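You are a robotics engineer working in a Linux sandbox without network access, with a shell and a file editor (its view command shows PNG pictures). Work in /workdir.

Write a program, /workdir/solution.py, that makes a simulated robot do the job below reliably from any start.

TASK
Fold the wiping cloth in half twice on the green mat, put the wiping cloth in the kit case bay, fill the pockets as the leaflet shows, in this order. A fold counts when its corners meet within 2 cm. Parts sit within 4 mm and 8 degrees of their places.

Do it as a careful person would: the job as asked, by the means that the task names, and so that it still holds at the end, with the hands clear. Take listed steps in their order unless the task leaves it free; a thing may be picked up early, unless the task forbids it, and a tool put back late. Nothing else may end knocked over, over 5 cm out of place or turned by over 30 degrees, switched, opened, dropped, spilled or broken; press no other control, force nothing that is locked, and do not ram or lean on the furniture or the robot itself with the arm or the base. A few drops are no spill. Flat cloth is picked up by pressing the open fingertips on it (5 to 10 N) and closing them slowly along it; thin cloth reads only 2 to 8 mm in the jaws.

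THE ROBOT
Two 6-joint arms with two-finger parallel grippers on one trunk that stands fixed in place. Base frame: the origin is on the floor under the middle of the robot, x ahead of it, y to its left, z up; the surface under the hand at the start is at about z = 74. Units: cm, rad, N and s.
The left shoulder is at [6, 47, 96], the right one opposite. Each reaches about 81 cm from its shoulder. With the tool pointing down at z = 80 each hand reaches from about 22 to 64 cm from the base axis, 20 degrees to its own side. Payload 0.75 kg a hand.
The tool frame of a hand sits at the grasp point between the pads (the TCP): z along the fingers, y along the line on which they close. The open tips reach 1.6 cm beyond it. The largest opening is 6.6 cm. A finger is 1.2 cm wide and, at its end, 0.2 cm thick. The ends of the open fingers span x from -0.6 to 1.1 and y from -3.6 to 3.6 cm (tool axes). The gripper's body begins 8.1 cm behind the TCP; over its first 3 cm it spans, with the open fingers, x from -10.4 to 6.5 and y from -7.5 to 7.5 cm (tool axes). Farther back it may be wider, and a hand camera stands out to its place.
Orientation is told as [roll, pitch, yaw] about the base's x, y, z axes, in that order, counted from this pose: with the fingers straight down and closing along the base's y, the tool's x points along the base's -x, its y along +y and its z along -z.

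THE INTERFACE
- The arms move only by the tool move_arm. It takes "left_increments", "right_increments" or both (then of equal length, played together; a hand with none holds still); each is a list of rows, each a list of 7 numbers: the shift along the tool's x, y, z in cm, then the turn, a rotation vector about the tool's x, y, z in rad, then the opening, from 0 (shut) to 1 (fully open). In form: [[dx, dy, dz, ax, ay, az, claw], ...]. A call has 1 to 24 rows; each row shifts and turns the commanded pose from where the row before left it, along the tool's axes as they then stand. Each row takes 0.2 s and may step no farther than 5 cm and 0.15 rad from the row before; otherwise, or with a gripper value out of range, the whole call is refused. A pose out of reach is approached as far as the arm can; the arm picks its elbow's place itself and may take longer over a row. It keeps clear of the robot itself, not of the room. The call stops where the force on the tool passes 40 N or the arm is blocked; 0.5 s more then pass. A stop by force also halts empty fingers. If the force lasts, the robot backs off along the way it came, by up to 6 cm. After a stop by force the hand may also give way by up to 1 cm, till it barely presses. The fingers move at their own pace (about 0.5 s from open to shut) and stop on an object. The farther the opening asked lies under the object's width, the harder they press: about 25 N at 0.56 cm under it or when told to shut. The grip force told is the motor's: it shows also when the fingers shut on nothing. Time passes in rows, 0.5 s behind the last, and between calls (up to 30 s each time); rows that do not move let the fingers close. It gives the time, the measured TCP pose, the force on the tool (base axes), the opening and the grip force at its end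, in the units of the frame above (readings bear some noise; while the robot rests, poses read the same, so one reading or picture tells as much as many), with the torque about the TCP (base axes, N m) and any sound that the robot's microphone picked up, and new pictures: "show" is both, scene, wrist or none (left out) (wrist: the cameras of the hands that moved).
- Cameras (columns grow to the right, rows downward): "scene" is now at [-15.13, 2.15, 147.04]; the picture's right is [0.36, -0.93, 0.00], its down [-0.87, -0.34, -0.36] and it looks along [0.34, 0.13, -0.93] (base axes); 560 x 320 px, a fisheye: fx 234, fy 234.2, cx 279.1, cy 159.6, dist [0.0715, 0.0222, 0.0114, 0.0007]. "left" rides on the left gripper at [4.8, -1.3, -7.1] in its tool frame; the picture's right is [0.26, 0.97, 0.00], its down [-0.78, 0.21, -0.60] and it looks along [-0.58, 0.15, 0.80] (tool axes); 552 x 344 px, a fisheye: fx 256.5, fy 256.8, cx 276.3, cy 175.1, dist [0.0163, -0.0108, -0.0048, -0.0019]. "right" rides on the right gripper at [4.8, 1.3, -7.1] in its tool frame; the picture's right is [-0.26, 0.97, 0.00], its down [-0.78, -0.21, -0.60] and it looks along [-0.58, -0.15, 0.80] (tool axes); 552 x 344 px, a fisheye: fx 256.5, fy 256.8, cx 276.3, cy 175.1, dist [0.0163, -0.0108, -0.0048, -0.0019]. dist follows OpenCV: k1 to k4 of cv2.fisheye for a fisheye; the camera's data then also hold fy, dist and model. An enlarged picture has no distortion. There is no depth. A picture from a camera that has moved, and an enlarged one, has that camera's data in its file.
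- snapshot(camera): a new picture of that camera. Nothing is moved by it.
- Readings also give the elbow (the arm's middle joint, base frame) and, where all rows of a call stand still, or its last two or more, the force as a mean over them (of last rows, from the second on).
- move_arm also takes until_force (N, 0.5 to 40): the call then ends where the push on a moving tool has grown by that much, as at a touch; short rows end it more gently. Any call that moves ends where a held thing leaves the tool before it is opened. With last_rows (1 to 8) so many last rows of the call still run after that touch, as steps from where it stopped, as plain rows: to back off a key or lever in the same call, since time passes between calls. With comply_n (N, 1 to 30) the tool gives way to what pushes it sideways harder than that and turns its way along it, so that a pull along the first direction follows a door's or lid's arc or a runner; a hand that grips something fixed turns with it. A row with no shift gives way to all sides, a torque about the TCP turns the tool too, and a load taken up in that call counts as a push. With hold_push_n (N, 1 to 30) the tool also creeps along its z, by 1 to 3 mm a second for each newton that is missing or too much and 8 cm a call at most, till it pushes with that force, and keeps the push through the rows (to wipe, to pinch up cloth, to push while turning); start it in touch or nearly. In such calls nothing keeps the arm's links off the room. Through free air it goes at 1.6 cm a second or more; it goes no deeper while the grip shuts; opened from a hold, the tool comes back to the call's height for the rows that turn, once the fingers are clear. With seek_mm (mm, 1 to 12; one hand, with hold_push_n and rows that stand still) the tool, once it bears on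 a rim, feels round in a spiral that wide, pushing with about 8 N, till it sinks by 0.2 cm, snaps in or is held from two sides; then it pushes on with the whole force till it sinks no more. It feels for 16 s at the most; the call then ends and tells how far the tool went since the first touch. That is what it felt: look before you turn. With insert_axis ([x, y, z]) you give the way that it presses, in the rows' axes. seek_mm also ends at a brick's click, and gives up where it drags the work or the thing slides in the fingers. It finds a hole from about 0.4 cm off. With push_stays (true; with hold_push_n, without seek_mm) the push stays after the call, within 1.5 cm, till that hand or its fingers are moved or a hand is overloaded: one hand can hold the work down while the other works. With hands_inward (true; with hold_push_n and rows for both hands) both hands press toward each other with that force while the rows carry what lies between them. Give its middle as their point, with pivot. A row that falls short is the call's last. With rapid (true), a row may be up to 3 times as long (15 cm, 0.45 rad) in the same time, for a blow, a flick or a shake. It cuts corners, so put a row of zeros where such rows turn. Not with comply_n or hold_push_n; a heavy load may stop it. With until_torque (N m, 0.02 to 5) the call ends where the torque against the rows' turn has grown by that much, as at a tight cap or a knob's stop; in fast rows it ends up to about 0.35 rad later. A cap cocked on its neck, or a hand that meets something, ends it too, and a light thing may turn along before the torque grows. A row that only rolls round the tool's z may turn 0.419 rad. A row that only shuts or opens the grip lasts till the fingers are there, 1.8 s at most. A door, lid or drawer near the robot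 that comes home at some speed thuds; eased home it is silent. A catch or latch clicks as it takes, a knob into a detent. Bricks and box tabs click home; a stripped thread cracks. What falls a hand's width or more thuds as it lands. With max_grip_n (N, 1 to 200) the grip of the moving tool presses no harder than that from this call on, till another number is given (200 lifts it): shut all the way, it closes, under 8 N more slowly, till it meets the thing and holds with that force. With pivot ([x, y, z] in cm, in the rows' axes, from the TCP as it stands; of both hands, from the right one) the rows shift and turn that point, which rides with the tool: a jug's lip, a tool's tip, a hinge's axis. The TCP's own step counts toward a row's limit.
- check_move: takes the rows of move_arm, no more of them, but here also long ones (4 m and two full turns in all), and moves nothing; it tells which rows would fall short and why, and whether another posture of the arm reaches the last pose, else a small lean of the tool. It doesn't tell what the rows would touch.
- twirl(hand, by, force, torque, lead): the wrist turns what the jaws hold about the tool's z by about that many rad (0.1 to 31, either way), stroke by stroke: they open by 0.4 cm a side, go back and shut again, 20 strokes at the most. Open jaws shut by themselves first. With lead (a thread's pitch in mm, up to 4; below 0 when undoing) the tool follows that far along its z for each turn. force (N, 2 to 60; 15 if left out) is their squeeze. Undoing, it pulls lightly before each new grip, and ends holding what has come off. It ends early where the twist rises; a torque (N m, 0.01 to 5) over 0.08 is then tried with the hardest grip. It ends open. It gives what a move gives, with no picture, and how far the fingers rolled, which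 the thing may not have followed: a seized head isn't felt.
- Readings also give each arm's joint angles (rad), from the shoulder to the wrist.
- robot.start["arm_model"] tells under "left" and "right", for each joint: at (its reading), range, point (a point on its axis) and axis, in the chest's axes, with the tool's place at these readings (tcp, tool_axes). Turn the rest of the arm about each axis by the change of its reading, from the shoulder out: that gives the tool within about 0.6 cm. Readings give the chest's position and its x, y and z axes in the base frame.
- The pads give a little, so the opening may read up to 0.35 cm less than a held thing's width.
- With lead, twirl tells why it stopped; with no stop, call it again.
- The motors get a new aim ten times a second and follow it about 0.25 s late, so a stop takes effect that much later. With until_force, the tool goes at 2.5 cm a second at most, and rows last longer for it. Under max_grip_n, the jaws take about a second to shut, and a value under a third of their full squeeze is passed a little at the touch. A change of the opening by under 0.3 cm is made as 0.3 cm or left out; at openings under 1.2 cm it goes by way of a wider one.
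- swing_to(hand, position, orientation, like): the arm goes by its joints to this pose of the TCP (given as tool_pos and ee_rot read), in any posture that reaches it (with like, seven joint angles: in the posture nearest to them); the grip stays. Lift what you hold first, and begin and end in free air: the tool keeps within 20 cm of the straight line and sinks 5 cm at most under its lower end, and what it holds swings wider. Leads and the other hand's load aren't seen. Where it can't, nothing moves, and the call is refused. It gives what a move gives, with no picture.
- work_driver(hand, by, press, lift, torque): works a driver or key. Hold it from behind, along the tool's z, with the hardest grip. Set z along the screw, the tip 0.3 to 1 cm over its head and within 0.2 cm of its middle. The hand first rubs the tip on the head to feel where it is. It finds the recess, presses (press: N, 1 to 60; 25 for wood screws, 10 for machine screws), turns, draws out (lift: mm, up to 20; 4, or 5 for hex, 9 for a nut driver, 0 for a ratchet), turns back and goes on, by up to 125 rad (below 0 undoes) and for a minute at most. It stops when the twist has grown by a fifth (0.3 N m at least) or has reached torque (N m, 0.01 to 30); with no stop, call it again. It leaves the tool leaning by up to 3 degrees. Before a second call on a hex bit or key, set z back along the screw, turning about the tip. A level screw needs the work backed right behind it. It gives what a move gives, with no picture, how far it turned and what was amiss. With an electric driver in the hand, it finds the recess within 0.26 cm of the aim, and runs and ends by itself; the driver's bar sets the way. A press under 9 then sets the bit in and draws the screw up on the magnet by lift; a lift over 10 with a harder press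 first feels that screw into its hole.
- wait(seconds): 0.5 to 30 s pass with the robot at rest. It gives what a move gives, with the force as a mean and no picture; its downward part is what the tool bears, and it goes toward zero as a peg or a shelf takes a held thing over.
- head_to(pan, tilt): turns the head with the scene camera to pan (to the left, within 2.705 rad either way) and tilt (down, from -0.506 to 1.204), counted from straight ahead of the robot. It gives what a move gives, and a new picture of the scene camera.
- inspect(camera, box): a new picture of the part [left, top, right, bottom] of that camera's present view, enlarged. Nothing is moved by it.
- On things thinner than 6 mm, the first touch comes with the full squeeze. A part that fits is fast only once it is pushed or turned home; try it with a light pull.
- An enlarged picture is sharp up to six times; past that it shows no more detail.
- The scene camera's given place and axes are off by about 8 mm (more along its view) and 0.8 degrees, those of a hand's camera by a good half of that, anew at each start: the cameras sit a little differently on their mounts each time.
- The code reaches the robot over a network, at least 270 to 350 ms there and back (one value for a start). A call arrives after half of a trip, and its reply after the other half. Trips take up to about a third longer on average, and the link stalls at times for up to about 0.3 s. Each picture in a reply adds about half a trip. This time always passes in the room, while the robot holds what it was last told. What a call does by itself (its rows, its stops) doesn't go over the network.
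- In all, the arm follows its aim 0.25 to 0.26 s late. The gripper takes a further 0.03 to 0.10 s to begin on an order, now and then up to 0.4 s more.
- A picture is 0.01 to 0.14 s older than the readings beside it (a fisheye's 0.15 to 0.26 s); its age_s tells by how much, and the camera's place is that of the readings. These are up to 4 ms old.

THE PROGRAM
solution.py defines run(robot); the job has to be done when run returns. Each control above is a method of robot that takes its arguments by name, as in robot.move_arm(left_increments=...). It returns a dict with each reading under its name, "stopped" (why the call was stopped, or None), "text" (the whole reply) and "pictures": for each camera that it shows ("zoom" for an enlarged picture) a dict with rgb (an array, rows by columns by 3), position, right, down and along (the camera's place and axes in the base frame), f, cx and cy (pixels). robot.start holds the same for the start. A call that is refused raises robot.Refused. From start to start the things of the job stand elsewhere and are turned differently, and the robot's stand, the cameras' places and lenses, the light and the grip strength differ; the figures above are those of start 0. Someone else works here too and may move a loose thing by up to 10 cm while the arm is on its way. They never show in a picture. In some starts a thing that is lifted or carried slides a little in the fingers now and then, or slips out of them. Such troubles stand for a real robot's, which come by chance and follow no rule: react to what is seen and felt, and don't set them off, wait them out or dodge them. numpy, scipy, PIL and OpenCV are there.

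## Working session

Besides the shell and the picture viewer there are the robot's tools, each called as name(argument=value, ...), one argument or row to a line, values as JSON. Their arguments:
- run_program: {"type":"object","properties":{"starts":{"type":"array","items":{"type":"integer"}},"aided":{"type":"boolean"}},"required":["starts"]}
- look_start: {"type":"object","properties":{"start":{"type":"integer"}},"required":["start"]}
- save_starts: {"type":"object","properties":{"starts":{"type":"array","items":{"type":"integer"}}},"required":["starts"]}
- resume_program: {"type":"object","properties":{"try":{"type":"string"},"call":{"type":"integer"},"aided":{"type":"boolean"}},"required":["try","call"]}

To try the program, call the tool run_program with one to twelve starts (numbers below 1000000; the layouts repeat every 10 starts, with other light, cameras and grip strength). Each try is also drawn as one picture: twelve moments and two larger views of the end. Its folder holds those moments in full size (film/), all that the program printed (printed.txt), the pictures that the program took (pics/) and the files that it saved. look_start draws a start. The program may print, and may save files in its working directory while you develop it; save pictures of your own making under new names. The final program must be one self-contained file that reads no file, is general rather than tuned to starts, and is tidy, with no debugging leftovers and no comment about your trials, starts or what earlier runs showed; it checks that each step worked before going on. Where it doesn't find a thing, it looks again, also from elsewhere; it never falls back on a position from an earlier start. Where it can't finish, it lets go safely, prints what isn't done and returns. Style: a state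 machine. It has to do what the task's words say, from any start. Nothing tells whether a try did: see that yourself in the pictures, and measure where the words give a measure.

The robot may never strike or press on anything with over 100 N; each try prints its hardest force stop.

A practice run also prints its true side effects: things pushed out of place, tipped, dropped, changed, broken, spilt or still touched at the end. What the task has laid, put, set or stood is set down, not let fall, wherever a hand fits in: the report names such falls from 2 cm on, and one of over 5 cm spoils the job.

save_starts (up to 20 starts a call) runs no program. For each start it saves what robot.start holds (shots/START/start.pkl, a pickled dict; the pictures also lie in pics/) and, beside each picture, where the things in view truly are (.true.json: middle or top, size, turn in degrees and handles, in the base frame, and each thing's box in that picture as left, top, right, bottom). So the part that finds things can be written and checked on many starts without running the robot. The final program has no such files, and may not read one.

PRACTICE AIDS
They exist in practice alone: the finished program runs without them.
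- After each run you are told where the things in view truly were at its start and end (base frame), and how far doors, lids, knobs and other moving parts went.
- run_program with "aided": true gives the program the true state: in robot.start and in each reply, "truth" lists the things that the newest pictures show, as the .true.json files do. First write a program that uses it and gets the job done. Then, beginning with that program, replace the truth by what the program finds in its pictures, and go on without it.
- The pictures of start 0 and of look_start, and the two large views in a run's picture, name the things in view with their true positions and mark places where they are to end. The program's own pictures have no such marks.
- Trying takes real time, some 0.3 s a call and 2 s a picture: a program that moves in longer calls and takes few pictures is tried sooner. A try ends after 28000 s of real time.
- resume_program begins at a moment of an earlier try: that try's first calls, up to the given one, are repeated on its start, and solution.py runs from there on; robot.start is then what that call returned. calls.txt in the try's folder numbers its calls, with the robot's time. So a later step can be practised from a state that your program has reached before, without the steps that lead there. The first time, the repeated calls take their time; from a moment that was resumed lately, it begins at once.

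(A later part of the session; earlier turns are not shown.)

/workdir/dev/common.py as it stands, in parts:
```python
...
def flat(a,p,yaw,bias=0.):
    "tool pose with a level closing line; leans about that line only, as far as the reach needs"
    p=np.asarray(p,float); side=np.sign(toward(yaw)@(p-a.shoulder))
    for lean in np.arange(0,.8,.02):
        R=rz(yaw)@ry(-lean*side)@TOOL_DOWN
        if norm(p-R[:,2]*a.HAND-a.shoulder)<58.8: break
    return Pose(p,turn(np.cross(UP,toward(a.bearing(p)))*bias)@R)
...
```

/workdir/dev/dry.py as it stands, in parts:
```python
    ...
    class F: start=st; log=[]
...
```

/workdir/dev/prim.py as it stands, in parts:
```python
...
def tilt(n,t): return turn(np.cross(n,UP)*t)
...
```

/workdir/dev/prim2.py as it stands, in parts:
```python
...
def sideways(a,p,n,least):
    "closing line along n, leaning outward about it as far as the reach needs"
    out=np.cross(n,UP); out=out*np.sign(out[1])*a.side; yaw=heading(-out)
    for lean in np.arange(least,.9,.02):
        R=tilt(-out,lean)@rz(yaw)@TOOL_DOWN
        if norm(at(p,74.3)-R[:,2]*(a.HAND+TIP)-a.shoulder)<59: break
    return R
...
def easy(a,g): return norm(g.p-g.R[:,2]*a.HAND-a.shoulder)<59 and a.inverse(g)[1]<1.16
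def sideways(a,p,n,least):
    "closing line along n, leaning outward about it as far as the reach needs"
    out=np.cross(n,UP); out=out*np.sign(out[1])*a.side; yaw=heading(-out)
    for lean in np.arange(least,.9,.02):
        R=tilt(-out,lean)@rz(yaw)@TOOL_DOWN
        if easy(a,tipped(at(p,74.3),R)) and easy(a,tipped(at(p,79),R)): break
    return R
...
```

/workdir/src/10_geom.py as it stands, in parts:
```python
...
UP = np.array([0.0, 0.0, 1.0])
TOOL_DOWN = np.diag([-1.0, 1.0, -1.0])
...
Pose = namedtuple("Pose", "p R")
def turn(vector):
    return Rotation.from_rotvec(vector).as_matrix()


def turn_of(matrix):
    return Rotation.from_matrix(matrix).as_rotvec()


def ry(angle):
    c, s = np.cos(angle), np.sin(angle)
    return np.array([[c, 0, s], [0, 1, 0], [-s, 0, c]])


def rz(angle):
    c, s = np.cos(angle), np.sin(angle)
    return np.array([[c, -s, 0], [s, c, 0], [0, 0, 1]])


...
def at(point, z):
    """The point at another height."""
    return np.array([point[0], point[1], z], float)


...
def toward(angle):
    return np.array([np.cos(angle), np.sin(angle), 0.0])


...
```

```bash
cd /workdir && cat src/30_mat.py dev/spy.py dev/common.py dev/prim.py dev/prim2.py dev/prim3.py dev/e14.py; cat dev/dry.py /tmp/k.py dev/s.sh dev/build.sh
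```

```text
# ---------------------------------------------------------------- colours and edges

def shares(view):
    """Red, green and blue as shares of each pixel's brightness."""
    return np.moveaxis(view.rgb / (view.rgb.sum(-1, keepdims=True) + 30), -1, 0)


def greenness(view):
    red, green, _ = shares(view)
    return 3 * (green - red)


def yellow_mask(view):
    red, green, blue = shares(view)
    return (green - blue > 0.17) & (red - green > -0.02) & (red - green < 0.16)


def blue_mask(view):
    red, green, blue = shares(view)
    return (blue - green > 0.08) & (blue - red > 0.15)


def largest(mask):
    labels, count = ndimage.label(mask)
    return labels == 1 + np.argmax(np.bincount(labels.ravel())[1:]) if count else mask


def pixels_of(mask):
    return np.argwhere(mask)[:, ::-1].astype(float)


def polygon_edges(corners, count):
    """Points along the sides of a level, anticlockwise polygon, with the sides' directions."""
    corners = np.asarray(corners, float)
    sides = np.roll(corners, -1, 0) - corners
    steps = (np.arange(count) + 0.5) / count
    points = corners[:, None] + sides[:, None] * steps[None, :, None]
    return points.reshape(-1, 3), np.repeat(unit(sides), count, 0)


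def rectangle(centre, yaw, length, width):
    signs = np.array([[-1, -1, 0], [1, -1, 0], [1, 1, 0], [-1, 1, 0]]) / 2
    return centre + (signs * [length, width, 0]) @ rz(yaw).T


def level_grid(centre, yaw, length, width, step):
    """A level grid of points round the centre."""
    along, across = np.meshgrid(np.arange(-length / 2, length / 2, step), np.arange(-width / 2, width / 2, step),
                                indexing="ij")
    return centre + along[..., None] * toward(yaw) + across[..., None] * toward(yaw + np.pi / 2)


def trace_edges(view, image, hidden, points, tangents, reach, least):
    """Looks across a model outline for the steepest inward rise of the image.

    Returns the edge pixels, their inward normals and which of them were found."""
    pixels = view.project(points)
    normals = unit(view.project(points + 0.05 * tangents) - pixels)[:, ::-1] * [1, -1]
    inward = view.project(points + 0.05 * np.cross(UP, tangents)) - pixels
    normals *= np.sign((inward * normals).sum(1))[:, None]
    offsets = np.arange(-reach - 2, reach + 2.1, 0.5)
    grid = pixels[:, None] + normals[:, None] * offsets[None, :, None]
    slope = 2 * ndimage.gaussian_filter1d(sample(image, grid), 2, axis=1, order=1)
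    slope[ndimage.maximum_filter1d(sample(hidden.astype(np.float32), grid, 1.0), 11, axis=1) > 0] = 0
    best = np.clip(slope.argmax(1), 1, len(offsets) - 2)
    before, peak, after = (slope[np.arange(len(points)), best + k] for k in (-1, 0, 1))
    ahead = unit(points - view.pose.p) @ view.pose.R[:, 2] > 0.3
    found = ahead & (peak > least) & (before > 0) & (after > 0) & (peak >= np.maximum(before, after))
    offset = offsets[best] + 0.25 * (before - after) / np.minimum(before - 2 * peak + after, -1e-9)
    return pixels + normals * offset[:, None], normals, found


# ---------------------------------------------------------------- the mat, and calibration on it

def mat_outline(mat):
    return polygon_edges(rectangle(at(mat, TABLE), mat[2], MAT_SIDE, MAT_SIDE), 50)


def mat_layers(view):
    """The image in which the mat's edge rises, and the mask of what may cover that edge."""
    return greenness(view), (view.rgb.max(-1) < 55) | yellow_mask(view) | blue_mask(view)


def find_mat(view):
    """The mat's middle and turn, roughly, or None."""
    green = ((greenness(view) > 0.3) & ~blue_mask(view)).astype(np.float32)
    covered = np.maximum(green, yellow_mask(view))
    best, mat = 0.8, None
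    for yaw in np.radians(np.arange(-44, 45, 2)):
        points = level_grid(np.array([46.0, 0.0, TABLE]), yaw, 90, 100, 0.5)
        score = cv2.blur(sample(covered, view.project(points)), (int(2 * MAT_SIDE),) * 2)
        if score.max() > best:
            best, mat = score.max(), np.r_[points.reshape(-1, 3)[score.argmax(), :2], yaw]
    return mat


def fit_to_mat(views, place, spread, reaches):
    """Fits unknowns so that the mat's outline falls on its edges in all the views.

    place(unknowns) gives the mat and the views' poses. Returns the unknowns and the share of edges that agree."""
    layers = [mat_layers(view) for view in views]
    unknowns = np.zeros(len(spread))
    for reach in reaches:
        mat, poses = place(unknowns)
        traces = [trace_edges(view.placed(pose), *layer, *mat_outline(mat), reach, 0.05)
                  for view, pose, layer in zip(views, poses, layers)]

        def misses(scaled):
            mat, poses = place(scaled * spread)
            points = mat_outline(mat)[0]
            return np.concatenate([((view.placed(pose).project(points[found]) - edges[found]) * normals[found]).sum(1)
                                   for view, pose, (edges, normals, found) in zip(views, poses, traces)])

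        scale = max(0.7, reach / 6)
        soften = lambda miss: np.sign(miss) * scale * np.sqrt(np.log1p((miss / scale) ** 2))
        unknowns = spread * least_squares(lambda scaled: np.r_[soften(misses(scaled)), 2 * scaled],
                                          unknowns / spread, max_nfev=12).x
    miss = misses(unknowns / spread)
    return unknowns, (abs(miss) < 1.5).sum() / (len(views) * len(mat_outline(mat)[0]))


def calibrate_arms(rig, mat, views):
    """Finds the arms' errors and the mat's true place from (arm, view) pairs of the mat."""
    def place(unknowns):
        for k, arm in enumerate(rig.arms):
            arm.error, arm.rise = unknowns[4 + 12 * k:16 + 12 * k], unknowns[3]
        return mat + unknowns[:3], [arm.camera_at(arm.tool_in(view)) for arm, view in views]

    spread = np.r_[2.0, 2.0, 0.03, 0.25, Arm.SPREAD, Arm.SPREAD]
    unknowns, agreement = fit_to_mat([view for _, view in views], place, spread, (30, 16, 8, 4, 3))
    return place(unknowns)[0], agreement


def calibrate_scene(rig, mat, view):
    """Finds the scene camera's error from one view of the mat."""
    def place(unknowns):
        rig.scene_error = unknowns
        return mat, [rig.corrected(view).pose]

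    unknowns, agreement = fit_to_mat([view], place, np.array([1.5] * 3 + [0.03] * 3), (24, 10, 4, 3))
    place(unknowns)
    return agreement


import os, pickle, time, traceback
np.set_printoptions(precision=2, suppress=True, linewidth=220)
_out = []
def note(*a):
    if not _out: _out.append(open('log.txt', 'w', buffering=1))
    print(*a, file=_out[0])
TRUTH = {}
NO = int(os.getcwd().split('start')[-1].split('_')[0]) if 'start' in os.getcwd() else 0
class Spy:
    def __init__(s, robot):
        s._r = robot; s.start = robot.start; s.Refused = robot.Refused; s.log = []; s._upd(robot.start); s.t0 = time.time()
        pickle.dump(robot.start, open('start.pkl', 'wb'))
    def _upd(s, r):
        for t in r.get('truth') or []: TRUTH[t['name']] = t
    def __getattr__(s, name):
        def f(**kw):
            t = time.time(); r = getattr(s._r, name)(**kw); s._upd(r)
            s.log.append(dict(n=len(s.log) + 1, name=name, kw=kw, wall=time.time() - t, r={k: v for k, v in r.items() if k != 'pictures'},
                              pics={c: {a: b for a, b in p.items() if a != 'rgb'} for c, p in (r.get('pictures') or {}).items()}))
            if r.get('stopped') or 'out of reach' in r['text']:
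                note('   !!', len(s.log), name, r.get('stopped'), [l for l in r['text'].split('\n') if 'out of reach' in l])
            return r
        return f
    def save(s): pickle.dump(s.log, open('log.pkl', 'wb'))
def state(rig, tag, arms=None):
    for a in arms or rig.arms:
        P = a.pose
        note(len(rig.robot.log), tag, a.name[0], P.p, 'tilt', np.degrees(P.R[:2, 2]).round(1), 'F', a.force, 'Tx %.2f' % (P.R.T @ a.torque)[0], 'gap', a.gap, a.squeeze)
def run(robot):
    spy = Spy(robot)
    try: main(spy)
    except Exception: note(traceback.format_exc()); print(traceback.format_exc()[-600:])
    finally: spy.save(); note('wall', time.time() - spy.t0)
def survey(rig):
    rig.move({a:[a.upright([30,45*a.side,106],0)] for a in rig.arms})
    rig.aim_head(0,0.8)
    sc=rig.zoom(rectangle(np.array([46,4,74.]),0,56,62)); mat=find_mat(sc); V=[]
    for dx,dy,z,yaw,lean in ((-14,16,100,0,None),(-16,16,89,0,None),(-6,16,92,.7,.55),(0,17,92,2.6,None),(0,26,97,2.0,None),(-14,17,89,1.5,None)):
        rig.move({a:[a.upright(at(mat,z)+[dx,dy*a.side,0],-yaw*a.side,lean)] for a in rig.arms},still=3)
        V+=[(a,rig.snapshot(a)) for a in rig.arms]
    mat,ag=calibrate_arms(rig,mat,V); ag2=calibrate_scene(rig,mat,sc)
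    note('mat',mat*[1,1,57.3],ag,ag2,'rise',rig.left.rise,'dq',*[np.degrees(a.error[6:]) for a in rig.arms])
    pickle.dump((mat,rig.scene_error,[(a.error,a.rise) for a in rig.arms]),open('cal.pkl','wb'))
    return mat
def cloth(rig,tag,c=None,w=40):
    c=np.array(TRUTH['wiping cloth']['centre']) if c is None else c
    rig.zoom(rectangle(at(c,75),0,w,w))
    t=TRUTH['wiping cloth']; C=np.array(t['own_corners']); D=norm(C[:,None]-C[None])
    note('##',len(rig.robot.log),tag,t['own_corners'],t['lies_open'],t['top_z'],np.sort(D[np.triu_indices(4,1)]).round(1)); return C
def flat(a,p,yaw,bias=0.):
    "tool pose with a level closing line; leans about that line only, as far as the reach needs"
    p=np.asarray(p,float); side=np.sign(toward(yaw)@(p-a.shoulder))
    for lean in np.arange(0,.8,.02):
        R=rz(yaw)@ry(-lean*side)@TOOL_DOWN
        if norm(p-R[:,2]*a.HAND-a.shoulder)<58.8: break
    return Pose(p,turn(np.cross(UP,toward(a.bearing(p)))*bias)@R)
def press(rig,goals,op,force):
    rig.move({a:[Pose(at(g.p,g.p[2]+2.2),g.R)] for a,g in goals.items()},opening=op,still=2)
    rig.move({a:[Pose(at(g.p,g.p[2]+1.2),g.R)] for a,g in goals.items()},step=.5,still=1)
    rig.move({a:[Pose(at(g.p,g.p[2]+0.4),g.R)] for a,g in goals.items()},step=.4,still=1)
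    rig.grip(goals,[op]*10,hold_push_n=force)
    state(rig,'press',goals); note('   off',[(a.pose.p-g.p).round(2) for a,g in goals.items()])
def pinch(rig,goals,op=6.6,force=7,step=.45):
    press(rig,goals,op,force)
    n=int((op-1.3)/step)
    if not rig.grip(goals,list(np.linspace(op,1.3,n+1)[1:])+[0,0,0],hold_push_n=force): rig.grip(goals,[0]*4,hold_push_n=force)
    state(rig,'shut',goals)
def rise(rig,arms,dz,**k): rig.move({a:[Pose(a.pose.p+UP*dz,a.pose.R)] for a in arms},**k)
LIM=np.array([[-3.05,3.05],[-1.8,1.22],[.04,3.1],[-3.05,3.05],[-1.83,2.19],[-3.05,3.05]])
def margin(a,g):
    q=a.inverse(g); return min((q-LIM[:,0]).min(),(LIM[:,1]-q).min(),(q[4]-.2),(60.3-norm(g.p-g.R[:,2]*a.HAND-a.shoulder))/10)
def reachy(a,p,R,axis=None):
    "adds the least lean that brings p in reach, mostly about the tool's closing line"
    p=np.asarray(p,float); b=toward(a.bearing(p)); y=unit(R[:,1]*[1,1,0]); d=unit(b-.7*y*(b@y))
    for lean in np.arange(0,1.1,.02):
        Q=turn(np.cross(d,UP)*lean)@R
        if norm(p-Q[:,2]*a.HAND-a.shoulder)<58.8: break
    return Pose(p,Q)
def tipped(tip,R): return Pose(tip-R[:,2]*TIP,R)
def tip_pose(a,tip,R): return tipped(tip,reachy(a,tip-R[:,2]*TIP,R).R)
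def tip_of(a): return a.pose.p+a.pose.R[:,2]*TIP
def tilt(n,t): return turn(np.cross(n,UP)*t)
def edge_pinch(rig,a,e,n,yaw,op,force,thick,margin=.8,pinned=1):
    mid=at(e+n*(op/2-margin),TABLE+thick/2); R=flat(a,mid+UP*TIP+n*op/2*0,yaw).R
    R2=flat(a,mid+UP*TIP+n*op/2,yaw).R
    if R2[2,2]>R[2,2]: R=R2
    G={a:tipped(mid,tilt(n,thick/op+.01)@R)}; g=G[a]
    rig.move({a:[Pose(at(g.p,83),g.R)]},opening=op)
    press(rig,G,op,force)
    k=int((op-1.3)/.45); gaps=list(np.linspace(op,1.3,k+1))+[0,0,0]
    rows={a:[(n*(g0-g1)/2*pinned,np.zeros(3),g1) for g0,g1 in zip(gaps,gaps[1:])]}
    if not rig.play(rows,hold_push_n=force): rig.grip([a],[0]*4,hold_push_n=force)
    state(rig,'shut',G); D=(tip_of(a)-e)@n; note('   depth %.2f'%D); return D
def scan(rig,c,n,lo,hi,z=74.3,w=30):
    im=rig.zoom(rectangle(at(c,75),0,w,w)); s=np.arange(lo,hi,.05); y=sample(yellow_mask(im).astype(float),im.project(at(c,z)+s[:,None]*n))>.5
    return s[y][[0,-1]]
def fold1(rig,mat,alpha,op=4.3,force=6):
    L,R=rig.arms
    C=cloth(rig,'start'); C[:,2]=75.8
    near={a:C[np.argmax(a.side*C[:,1]-C[:,0])] for a in rig.arms}; far={a:C[np.argmax(a.side*C[:,1]+C[:,0])] for a in rig.arms}
    M={a:(near[a]+far[a])/2 for a in rig.arms}; u=unit(M[L]-M[R]); d=np.cross(u,UP); yaw={a:heading(d)-1.571*a.side for a in rig.arms}
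    P={a:flat(a,M[a]-u*a.side*2.0-d*.15,yaw[a],.008) for a in M}
    rig.move({a:[Pose(at(g.p,84),g.R)] for a,g in P.items()},opening=op)
    pinch(rig,P,op,force,.6)
    m=np.mean([g.p for g in P.values()],0); off={a:(P[a].p-m)*[1,1,0]*.99 for a in P}; yaw_to=-alpha-heading(d)
    def pose(p,h,t=1): return {a:reachy(a,at(p+rz(yaw_to*t)@off[a],75.8+h),rz(yaw_to*t+yaw[a])@TOOL_DOWN) for a in P}
    def path(*ps): return {a:[p[a] for p in ps] for a in P}
    H=16.2-op/2; d=toward(-alpha); end=at([max(40.5,mat[0]-4.3),min(mat[1]+2,6)],0)+d*8
    rig.move(path(pose(m,5,0)),step=1.5,still=1); state(rig,'LIFT',P)
    if min(a.gap for a in P)<.1: return False
    cloth(rig,'lifted1')
    s=end-d*(H+5)
    rig.move(path(pose(m,H+4,0)),step=2)
    rig.move(path(*[pose(m+(s-m)*t,H+4,t) for t in np.linspace(0,1,5)]),step=2,still=3); state(rig,'hang',P)
    cloth(rig,'hang1',end-d*(H/2),50)
    rig.move(path(pose(end-d*(H+3.5),H+.8),pose(end-d*(H-2),H-2.5),pose(end-d*(H/2),H/2),pose(end-d*2,2.5),pose(end,1.0)),step=1.2,still=1); state(rig,'laid',P)
    rig.grip(P,[1.5,1.5])
    rig.move(path(pose(end+d*2.5,1.2),pose(end+d*3,9)),step=1.5)
    rig.move({a:[a.upright([36,33*a.side,98],-.8)] for a in rig.arms})
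    return True
def park(rig,arms=None):
    rig.move({a:[a.upright([34,33*a.side,98],-.8*a.side)] for a in arms or rig.arms})
def m1(rig,mat,op=4.3,force=6):
    L,R=rig.arms
    C=cloth(rig,'start'); C[:,2]=75.8
    M={L:(C[0]+C[3])/2,R:(C[1]+C[2])/2}; u=unit(M[L]-M[R]); d=np.cross(u,UP); yaw={a:heading(d)-1.571*a.side for a in rig.arms}
    P={a:flat(a,M[a]-u*a.side*2.0-d*.15,yaw[a],.008) for a in M}
    rig.move({a:[Pose(at(g.p,84),g.R)] for a,g in P.items()},opening=op)
    pinch(rig,P,op,force,.6)
    m=np.mean([g.p for g in P.values()],0); off={a:(P[a].p-m)*[1,1,0]*.99 for a in P}; yaw_to=-1.571-heading(d)
    def pose(p,h,t=1): return {a:reachy(a,at(p+rz(yaw_to*t)@off[a],75.8+h),rz(yaw_to*t+yaw[a])@TOOL_DOWN) for a in P}
    def path(*ps): return {a:[p[a] for p in ps] for a in P}
    H=16.2-op/2; d=toward(1.571); end=np.array([max(41.7,mat[0]-5.8),8.5,0])
    rig.move(path(pose(m,5,0)),step=1.5,still=1); state(rig,'LIFT',P)
    if min(a.gap for a in P)<.1: return False
    s=end-d*(H+3.2)
    rig.move(path(pose(m,H+4,0)),step=2)
    rig.move(path(*[pose(m+(s-m)*t,H+4,t) for t in np.linspace(0,1,7)]),step=2,still=3); state(rig,'hang',P)
    rig.move(path(pose(end-d*(H+3),H+.8),pose(end-d*(H-2),H-2.5),pose(end-d*(H/2),H/2),pose(end-d*2,2.5),pose(end,1.0)),step=1.2,still=1); state(rig,'laid',P)
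    rig.grip(P,[1.5,1.5])
    rig.move(path(pose(end+d*2.5,1.2),pose(end+d*3,9)),step=1.5)
    rig.move({L:[L.upright([45,33,98],-2.2),L.upright([34,33,98],-.8)],R:[R.upright([30,-15,98],.4),R.upright([34,-33,98],.8)]})
    return True
def drag(rig,a,p,by,force=4,z=74.3,yaw=None):
    yaw=a.bearing(p) if yaw is None else yaw
    lean=max(a.lean_for(at(p,z+TIP)),a.lean_for(at(p+by,z+TIP))); R=a.upright(at(p,z+TIP),yaw,lean+.05*(lean>0)).R
    g=tipped(at(p,z),R)
    rig.move({a:[Pose(g.p+UP*7,R)]},opening=0)
    rig.move({a:[Pose(g.p+UP*2,R)]},step=2,still=1)
    rig.move({a:[Pose(g.p+UP*.6,R)]},step=.5,still=1)
    rig.grip([a],[0]*6,hold_push_n=force); p0=tip_of(a); state(rig,'touch',[a])
    k=int(norm(by)/.4)+1
    rig.play({a:[(by/k,np.zeros(3),0)]*k+[(by*0,np.zeros(3),0)]*2},hold_push_n=force); state(rig,'dragged',[a])
    note('   DRAG want',by[:2],'did',(tip_of(a)-p0)[:2])
    rig.move({a:[Pose(a.pose.p+UP*8,R)]},step=2)
def edge_pinch2(rig,E,n,op,force,thick,margin=.8):
    "E: arm -> (edge point, R)"
    G={a:tipped(at(e+n*(op/2-margin),TABLE+thick/2+.5*abs(R[2,0])),tilt(n,thick/op+.01)@R) for a,(e,R) in E.items()}
    rig.move({a:[reachy(a,at(g.p,86)-[3,0,0],g.R),Pose(at(g.p,80.5),g.R)] for a,g in G.items()},opening=op)
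    press(rig,G,op,force)
    k=int((op-1.3)/.45); gaps=list(np.linspace(op,1.3,k+1))+[0,0,0]
    rows={a:[(n*(g0-g1)/2,np.zeros(3),g1) for g0,g1 in zip(gaps,gaps[1:])] for a in G}
    if not rig.play(rows,hold_push_n=force): rig.grip(G,[0]*4,hold_push_n=force)
    state(rig,'shut',G); D={a:(tip_of(a)-E[a][0])@n for a in G}; note('   depth',np.array(list(D.values()))); return D
def sideways(a,p,n,least):
    "closing line along n, leaning outward about it as far as the reach needs"
    out=np.cross(n,UP); out=out*np.sign(out[1])*a.side; yaw=heading(-out)
    for lean in np.arange(least,.9,.02):
        R=tilt(-out,lean)@rz(yaw)@TOOL_DOWN
        if norm(at(p,74.3)-R[:,2]*(a.HAND+TIP)-a.shoulder)<59: break
    return R
def reachy(a,p,R,axis=None):
    p=np.asarray(p,float); b=toward(a.bearing(p)); y=unit(R[:,1]*[1,1,0]); d=unit(b-.5*y*(b@y))
    for lean in np.arange(0,1.3,.02):
        Q=turn(np.cross(d,UP)*lean)@R
        if easy(a,Pose(p,Q)): break
    return Pose(p,Q)
def easy(a,g): return norm(g.p-g.R[:,2]*a.HAND-a.shoulder)<59 and a.inverse(g)[1]<1.16
def sideways(a,p,n,least):
    "closing line along n, leaning outward about it as far as the reach needs"
    out=np.cross(n,UP); out=out*np.sign(out[1])*a.side; yaw=heading(-out)
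    for lean in np.arange(least,.9,.02):
        R=tilt(-out,lean)@rz(yaw)@TOOL_DOWN
        if easy(a,tipped(at(p,74.3),R)) and easy(a,tipped(at(p,79),R)): break
    return R
def edge_pinch2(rig,E,op,force,thick,margin=.9):
    "E: arm -> (edge point, inward direction, R)"
    G={a:tipped(at(e+n*(op/2-margin),TABLE+thick/2+.5*abs(R[2,0])),tilt(n,thick/op+.01)@R) for a,(e,n,R) in E.items()}
    rig.move({a:[reachy(a,at(g.p,86)-[3,0,0],g.R),Pose(at(g.p,80.5),g.R)] for a,g in G.items()},opening=op)
    press(rig,G,op,force)
    k=int((op-1.3)/.45); gaps=list(np.linspace(op,1.3,k+1))+[0,0,0]
    rows={a:[(E[a][1]*(g0-g1)/2,np.zeros(3),g1) for g0,g1 in zip(gaps,gaps[1:])] for a in G}
    if not rig.play(rows,hold_push_n=force): rig.grip(G,[0]*4,hold_push_n=force)
    state(rig,'shut',G); note('   depth',np.array([(tip_of(a)-E[a][0])@E[a][1] for a in G]))
def slide(rig,P,c,to,dyaw,z,force=4):
    "P: arm -> point on the cloth; turns it by dyaw about c and shifts c to `to`"
    c,to=at(c,z),at(to,z); k=int(max(abs(dyaw)*12,norm(to-c))/1.2)+2
    way={a:[c+(to-c)*t+rz(dyaw*t)@(at(P[a],z)-c) for t in np.linspace(0,1,k+1)] for a in P}; G={}
    for a in P:
        lean=[l for l in np.arange(0,1,.05) if all(easy(a,tipped(p,a.upright(p,0,l).R)) for p in way[a])][0]
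        G[a]=[tipped(p,a.upright(p,-1.2*a.side,lean).R) for p in way[a]]
    up=lambda h:{a:[Pose(G[a][0].p+UP*h,G[a][0].R)] for a in P}
    rig.move(up(8),opening=0); rig.move(up(2),step=2,still=1); rig.move(up(.6),step=.5,still=1)
    rig.grip(P,[0]*6,hold_push_n=force)
    Q={a:[a.reading_of(g) for g in G[a]] for a in P}
    rig.play({a:[(h.p-g.p,turn_of(h.R@g.R.T),0) for g,h in zip(Q[a],Q[a][1:])]+[(np.zeros(3),np.zeros(3),0)] for a in P},hold_push_n=force)
    state(rig,'slid',P); rise(rig,P,9,step=2)
def fold(rig,far,near,n,thick,tag,lead,rel,op=4.8,inset=1.8,high=7,hrel=1.3,extra=0,stretch=.2,away=.5,fold_at=62.6):
    "far: arm -> corner; near(): arm -> corner"
    L,R=rig.arms; d=np.cross(n,UP); E={a:far[a]-d*a.side*inset for a in far}
    Rs={a:sideways(a,E[a]+n*1.5,n,.55 if thick>.2 else 0) for a in E}
    edge_pinch2(rig,{a:(E[a],n,Rs[a]) for a in E},op,7,thick)
    T={a:at(tip_of(a),74+thick) for a in E}; off={a:((T[a]-far[a])@n,(T[a]-far[a])@d+a.side*stretch) for a in E}
    def path(*ps): return {a:[p[a] for p in ps] for a in E}
    rig.move({a:[tipped(T[a]+UP*3,Rs[a])] for a in E},step=1.5,still=1); state(rig,'LIFT')
    if min(a.gap for a in E)<.08: return None
    pull=fold_at-(far[L][0]+far[R][0])/2
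    T={a:T[a]-n*pull+d*a.side*stretch for a in E}
    rig.move({a:[tip_pose(a,T[a]+UP*2.5,Rs[a])] for a in E},step=1.2,still=1)
    F=near('pulled'+tag)
    def pose(t,h,lean,back=0):
        out={}
        for a in E:
            G=at(F[a]-n*(off[a][0]-extra)+d*off[a][1],74+thick); Q=tilt(n,-lean)@Rs[a]
            out[a]=tip_pose(a,T[a]+(G-T[a])*t+UP*h+tilt(n,-away)@UP*back,Q)
        return out
    rig.move(path(pose(.15,high*.8,0),pose(.45,high,lead*.5),pose(.7,high*.9,lead*.7)),step=1.5,still=1)
    F0=F; F=near('up'+tag); note('   slid',[(F[a]-F0[a])[:2].round(1) for a in E])
    rig.move(path(pose(.88,high*.7,lead),pose(.98,hrel+2,lead)),step=1.5,still=1)
    rig.move(path(pose(1,hrel+.8,lead)),step=.7,still=1); rig.move(path(pose(1,hrel,lead)),step=.5,still=1); state(rig,'laid')
    F1=near('laid'+tag); note('   slid',[(F1[a]-F[a])[:2].round(1) for a in E])
    rig.play({a:[(tilt(n,-lead)@-n*g/2,np.zeros(3),o) for g,o in zip(np.diff([0]+rel),rel)] for a in E})
    rig.move(path(pose(1,hrel,lead,3.5),pose(1,hrel+6,lead*.7,4.5)),step=1)
    rig.move({a:[a.upright([34,max(22,a.pose.p[1]*a.side+8)*a.side,97],-1.3*a.side),a.upright([34,33*a.side,98],-.8*a.side)] for a in E})
    return True

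def transfer(rig,c,out,yaws,op=5.5):
    R=rig.right; bay=TRUTH['kit case bay']; B=np.array(bay['top']); k=B-TRUTH['kit case']['centre']; ax=unit(np.cross(UP,k*[1,1,0]))
    lo,hi=scan(rig,c,out,-12,12,z=75); e=c+out*hi; full=hi-lo; yaw=wrap(heading(out)+1.571-.8,np.pi)+.8
    Q=flat(R,at(e-out*1.9,76),yaw).R
    edge_pinch2(rig,{R:(e,-out,Q)},op,8,.7); m=tip_of(R); D=(e-m)@out; H=full-D
    to=min([ax,-ax],key=lambda x:abs(wrap(yaw+wrap(heading(x)-heading(out))-.4))); dy=wrap(heading(to)-heading(out))
    def pose(p,h,t=1,lean=0): return tip_pose(R,at(p,74.8+h),rz(dy*t)@tilt(out,-lean)@(Q if t==0 else rz(yaw)@TOOL_DOWN))
    end=B+to*(full/2+1-D); s=end-to*(H+2)
    rig.move({R:[pose(m,3,0,.15),pose(m-out*2,H*.7,0,.1),pose(m-out*4,H+8,0)]},step=1.5,still=2); state(rig,'LIFT',[R]); cloth(rig,'hang3',c,40)
    rig.move({R:[pose(m-out*4+(s-m+out*4)*t,H+8,t) for t in np.linspace(0,1,5)]},step=2.5,still=3)
    rig.move({R:[pose(s,H+1),pose(end-to*(H-2),H-2.5,1,.1),pose(end-to*H/2,H/2,1,.3),pose(end-to*2,2.7,1,.4),pose(end,1.3,1,.4)]},step=1.2,still=1); state(rig,'laid',[R]); cloth(rig,'laid3',B,36)
    rig.play({R:[(to*g/2,np.zeros(3),o) for g,o in ((1.4,1.4),(1,2.4),(0,2.4))]})
    rig.move({R:[pose(end+to*2,3,1,.4),pose(end+to*3,10,1,.4)]},step=1.2)
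    rig.move({R:[R.upright([25,-55,102],0)]}); C=cloth(rig,'bay',B,36); note('MISS3',((C-C[1:3].mean(0))@rz(dy))[:,:2].round(1).tolist(),norm(C[:,None]-C[None]).max().round(1))
def main(robot):
    rig=Rig(robot); mat=survey(rig); L,R=rig.arms; v=NO//10%10
    away,rel=[(.3,[1.5,1.5]),(.7,[1.5,1.5]),(.3,[2.1,2.1]),(.7,[2.1,2.1])][v%4]; t=NO//100%2; force=[4,8][v//4%2]; note('VAR',away,rel[-1],t,force)
    rig.move({a:[a.upright([34,33*a.side,98],-1.2*a.side)] for a in rig.arms})
    C=cloth(rig,'start'); c=C.mean(0); d=unit(C[0]-C[1]+C[3]-C[2]); y=[6,0,0,1,1,0,1,3.5,0,0][NO%10]; X=min(39.5,mat[0]-6.5)
    slide(rig,{a:c+d*a.side*12 for a in rig.arms},c,[41,y],1.571-heading(d),74.15); park(rig)
    c=np.array([44,y,74]); C=cloth(rig,'placed',c,44); n=np.cross(UP,unit(C[3]-C[2]))
    def near(tag): C=cloth(rig,tag,c,44); return {L:C[0],R:C[1]}
    if not fold(rig,{L:C[3],R:C[2]},near,n,.15,'1',.4,[1.5,1.5],stretch=.45,fold_at=61): return
    C=cloth(rig,'fold1',c,44); note('MISS1',(C[3]-C[0])[:2],(C[2]-C[1])[:2])
    d=unit(C[0]-C[1]); c=(C[0]+C[1])/2+np.cross(d,UP)*8
    slide(rig,{a:c+d*a.side*11 for a in rig.arms},c,[X,y],-heading(d),74.3,force); park(rig)
    c=np.array([43,0,74]); C=cloth(rig,'turned',c,44); note('MISS1',(C[3]-C[0])[:2],(C[2]-C[1])[:2])
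    if abs(C[:,1].mean()-8)>1.5 or C[:,0].max()>56.2:
        d=unit(C[0]-C[1]); m=(C[0]+C[1])/2+np.cross(d,UP)*8
        slide(rig,{a:m+d*a.side*11 for a in rig.arms},m,[X,0],-heading(d),74.3,force); park(rig); C=cloth(rig,'turned',c,44); note('MISS1',(C[3]-C[0])[:2],(C[2]-C[1])[:2])
    e=(C[0]+C[3])/2; f=(C[1]+C[2])/2; n=unit((f-e)*[1,1,0]); d=np.cross(UP,n)
    e=e+n*min((C[0]-e)@n,(C[3]-e)@n)+d*max((C[0]-e)@d,(C[3]-e)@d)
    lo,hi=scan(rig,e+n*3,d,-4,22,w=44); l2,h2=scan(rig,e+d*(hi-2),n,-4,4,w=44); note('edges',lo,hi,l2)
    def near(tag):
        C=cloth(rig,tag,c,44); f=(C[1]+C[2])/2
        if tag[0]=='p': l,h=scan(rig,f-n*1.5,d,-4,22,w=44); l3,h3=scan(rig,f+d*(h-2),n,-4,4,w=44); near.o=d*h+n*h3
        return {L:f,R:f+near.o}
    if not fold(rig,{L:e,R:e+d*hi+n*l2},near,n,.3,'2',0.05,rel,op=5.2,hrel=1.5,away=away,fold_at=61,high=6): return
    C=cloth(rig,'fold2',np.array([38,0,74]),28); note('MISS2',(C-C[1:3].mean(0))[:,:2].round(1).tolist(),norm(C[:,None]-C[None]).max().round(1))
    n=unit((C[1]-C[2])*0+n); transfer(rig,C[1:3].mean(0)-n*8+d*8,[-n,d][t],0)
"kinematic dry run of solution.py with a fake robot and a fake cloth"
import pickle,sys,os,numpy as np
os.makedirs('/tmp/dry',exist_ok=True); os.chdir('/tmp/dry')
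G={}; exec(open('/workdir/solution.py').read(),G); globals().update(G)
def dry(no,hook):
    st=pickle.load(open('/workdir/shots/%d/start.pkl'%(no%10),'rb'))
    class F: start=st; log=[]
    rig=Rig(F()); bad=[]
    def play(rows,**o):
        for a,rs in rows.items():
            p,R=a.read
            for s,w,g in rs:
                p,R=p+s,turn(w)@R; m=margin(a,Pose(p,R))
                if m<.02: bad.append((a.name,len(F.log),p.round(0).tolist(),a.inverse(Pose(p,R)).round(1).tolist()))
            a.read=Pose(p,R); a.aim=R; a.opening=g; a.gap=max(g,.2)
        F.log.append(1); return True
    rig.play=play; return rig,bad
exec(open('/workdir/dev/dry.py').read())
import json,glob
for no in (0,1,3,5,9):
    T={t['name']:t for t in (lambda j:j if isinstance(j,list) else j['things'])(json.load(open(glob.glob('/workdir/shots/%d/pics/*scene*.true.json'%no)[0])))}
    rig,bad=dry(no,None); G['TRUTH'].update(T); G['Rig']=lambda r:rig; G['note']=lambda *a:None
    mat=np.array(T['green mat']['top']); G['survey']=lambda r:mat; y=max(mat[1]-4.5,0)
    def cl(rig,tag,*a):
        sq=lambda x:np.array([[x-16,y+16,74.1],[x-16,y-16,74.1],[x+16,y-16,74.1],[x+16,y+16,74.1]])
        st=lambda x:np.array([[x+16,8,74.1],[x-16,8,74.1],[x-16,8,74.1],[x+16,8,74.1]])
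        if tag=='start': return np.array(T['wiping cloth']['own_corners'])
        if tag=='placed': return sq(41)
        if tag=='fold1': return sq(45)[[0,1,1,0]]
        if tag[-1]=='1': return sq(45)
        if tag=='fold2': return st(45)[[1,1,1,1]]
        if tag=='turned': return st(39.5)
        return st(45)
    G['cloth']=cl
    G['scan']=lambda rig,c,n,lo,hi,**k:(0,16) if hi==22 else (0,0) if hi==4 else (-8,8)
    for G['NO'] in (no,110+no):
        G['main'](None); seen=set()
        for b in bad:
            if b[:2] not in seen: print(no,G['NO'],b); seen.add(b[:2])
        bad.clear()
#!/bin/bash
for d in /workdir/runs/$1_*; do echo -n "== ${d##*start} "; grep -E "$2" $d/log.txt | sed -E 's/^[0-9]+ LIFT (.) .*gap ([0-9.]+).*/\1\2/; s/array//g; s/np.float64//g; s/move_arm None ."?.?//; s/ hand out of reach, approached as far as the arm can: row [0-9]+//; s/ +/ /g; s/\(\[ ?/[/g; s/ ?\]\)/]/g' | cut -c1-${3:-90} | tr '\n' '|'; echo; done
#!/bin/bash
cd /workdir; cat src/[1-8]*.py dev/spy.py "$@" > solution.py; python3 -m py_compile solution.py && echo built
```

```bash
cd /workdir && python3 - <<'E'
import re
s=open('dev/prim3.py').read()
s=s.replace("""G=at(F[a]-n*(off[a][0]-extra)+d*off[a][1],74+thick); Q=tilt(n,-lean)@Rs[a]
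""","""G=at(F[a]-n*(off[a][0]-extra)+d*off[a][1],74+thick); Re=sideways(a,G,n,.55 if thick>.2 else 0); Q=tilt(n,-lean)@turn(turn_of(Re@Rs[a].T)*min(t,1))@Rs[a]
""")
s=s.replace("def transfer(","""def flat(a,p,yaw,bias=0.):
    p=np.asarray(p,float); side=np.sign(toward(yaw)@(p-a.shoulder))
    for lean in np.arange(0,.8,.02):
        R=rz(yaw)@ry(-lean*side)@TOOL_DOWN
        if easy(a,Pose(p,R)) and easy(a,Pose(p+UP*4,R)): break
    return Pose(p,R)
def transfer(""")
open('dev/prim3.py','w').write(s)
E
dev/build.sh dev/common.py dev/prim.py dev/prim2.py dev/prim3.py dev/e14.py && python3 /tmp/k.py
```

```text
built
0 0 ('right', 45, [43.0, -0.0, 81.0], [0.8, 1.3, 0.2, 0.2, 1.7, -0.7])
0 0 ('right', 46, [43.0, -0.0, 78.0], [0.8, 1.3, 0.3, 0.2, 1.6, -0.7])
0 0 ('right', 47, [43.0, -0.0, 78.0], [0.8, 1.3, 0.3, 0.2, 1.6, -0.7])
0 0 ('right', 48, [43.0, -0.0, 77.0], [0.8, 1.3, 0.3, 0.2, 1.6, -0.7])
0 0 ('right', 49, [43.0, -0.0, 76.0], [0.8, 1.3, 0.3, 0.2, 1.5, -0.7])
0 0 ('right', 50, [43.0, -0.0, 76.0], [0.8, 1.3, 0.4, 0.2, 1.5, -0.7])
1 1 ('right', 45, [43.0, -0.0, 81.0], [0.8, 1.3, 0.2, 0.2, 1.7, -0.7])
1 1 ('right', 46, [43.0, -0.0, 78.0], [0.8, 1.3, 0.3, 0.2, 1.6, -0.7])
1 1 ('right', 47, [43.0, -0.0, 78.0], [0.8, 1.3, 0.3, 0.2, 1.6, -0.7])
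1 1 ('right', 48, [43.0, -0.0, 77.0], [0.8, 1.3, 0.3, 0.2, 1.6, -0.7])
1 1 ('right', 49, [43.0, -0.0, 76.0], [0.8, 1.3, 0.3, 0.2, 1.5, -0.7])
1 1 ('right', 50, [43.0, -0.0, 76.0], [0.8, 1.3, 0.4, 0.2, 1.5, -0.7])
3 3 ('right', 45, [43.0, -0.0, 81.0], [0.8, 1.3, 0.2, 0.2, 1.7, -0.7])
3 3 ('right', 46, [43.0, -0.0, 78.0], [0.8, 1.3, 0.3, 0.2, 1.6, -0.7])
3 3 ('right', 47, [43.0, -0.0, 78.0], [0.8, 1.3, 0.3, 0.2, 1.6, -0.7])
3 3 ('right', 48, [43.0, -0.0, 77.0], [0.8, 1.3, 0.3, 0.2, 1.6, -0.7])
3 3 ('right', 49, [43.0, -0.0, 76.0], [0.8, 1.3, 0.3, 0.2, 1.5, -0.7])
3 3 ('right', 50, [43.0, -0.0, 76.0], [0.8, 1.3, 0.4, 0.2, 1.5, -0.7])
5 5 ('right', 45, [43.0, -0.0, 81.0], [0.8, 1.3, 0.2, 0.2, 1.7, -0.7])
5 5 ('right', 46, [43.0, -0.0, 78.0], [0.8, 1.3, 0.3, 0.2, 1.6, -0.7])
5 5 ('right', 47, [43.0, -0.0, 78.0], [0.8, 1.3, 0.3, 0.2, 1.6, -0.7])
5 5 ('right', 48, [43.0, -0.0, 77.0], [0.8, 1.3, 0.3, 0.2, 1.6, -0.7])
5 5 ('right', 49, [43.0, -0.0, 76.0], [0.8, 1.3, 0.3, 0.2, 1.5, -0.7])
5 5 ('right', 50, [43.0, -0.0, 76.0], [0.8, 1.3, 0.4, 0.2, 1.5, -0.7])
9 9 ('right', 45, [43.0, -0.0, 81.0], [0.8, 1.3, 0.2, 0.2, 1.7, -0.7])
9 9 ('right', 46, [43.0, -0.0, 78.0], [0.8, 1.3, 0.3, 0.2, 1.6, -0.7])
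9 9 ('right', 47, [43.0, -0.0, 78.0], [0.8, 1.3, 0.3, 0.2, 1.6, -0.7])
9 9 ('right', 48, [43.0, -0.0, 77.0], [0.8, 1.3, 0.3, 0.2, 1.6, -0.7])
9 9 ('right', 49, [43.0, -0.0, 76.0], [0.8, 1.3, 0.3, 0.2, 1.5, -0.7])
9 9 ('right', 50, [43.0, -0.0, 76.0], [0.8, 1.3, 0.4, 0.2, 1.5, -0.7])
```

```bash
cd /workdir && sed -i 's/Q=flat(R,at(e-out\*1.9,76),yaw).R/Q=flat(R,at(e+out*1.5,76),yaw).R/' dev/prim3.py && dev/build.sh dev/common.py dev/prim.py dev/prim2.py dev/prim3.py dev/e14.py && python3 /tmp/k.py
```

```text
built
```

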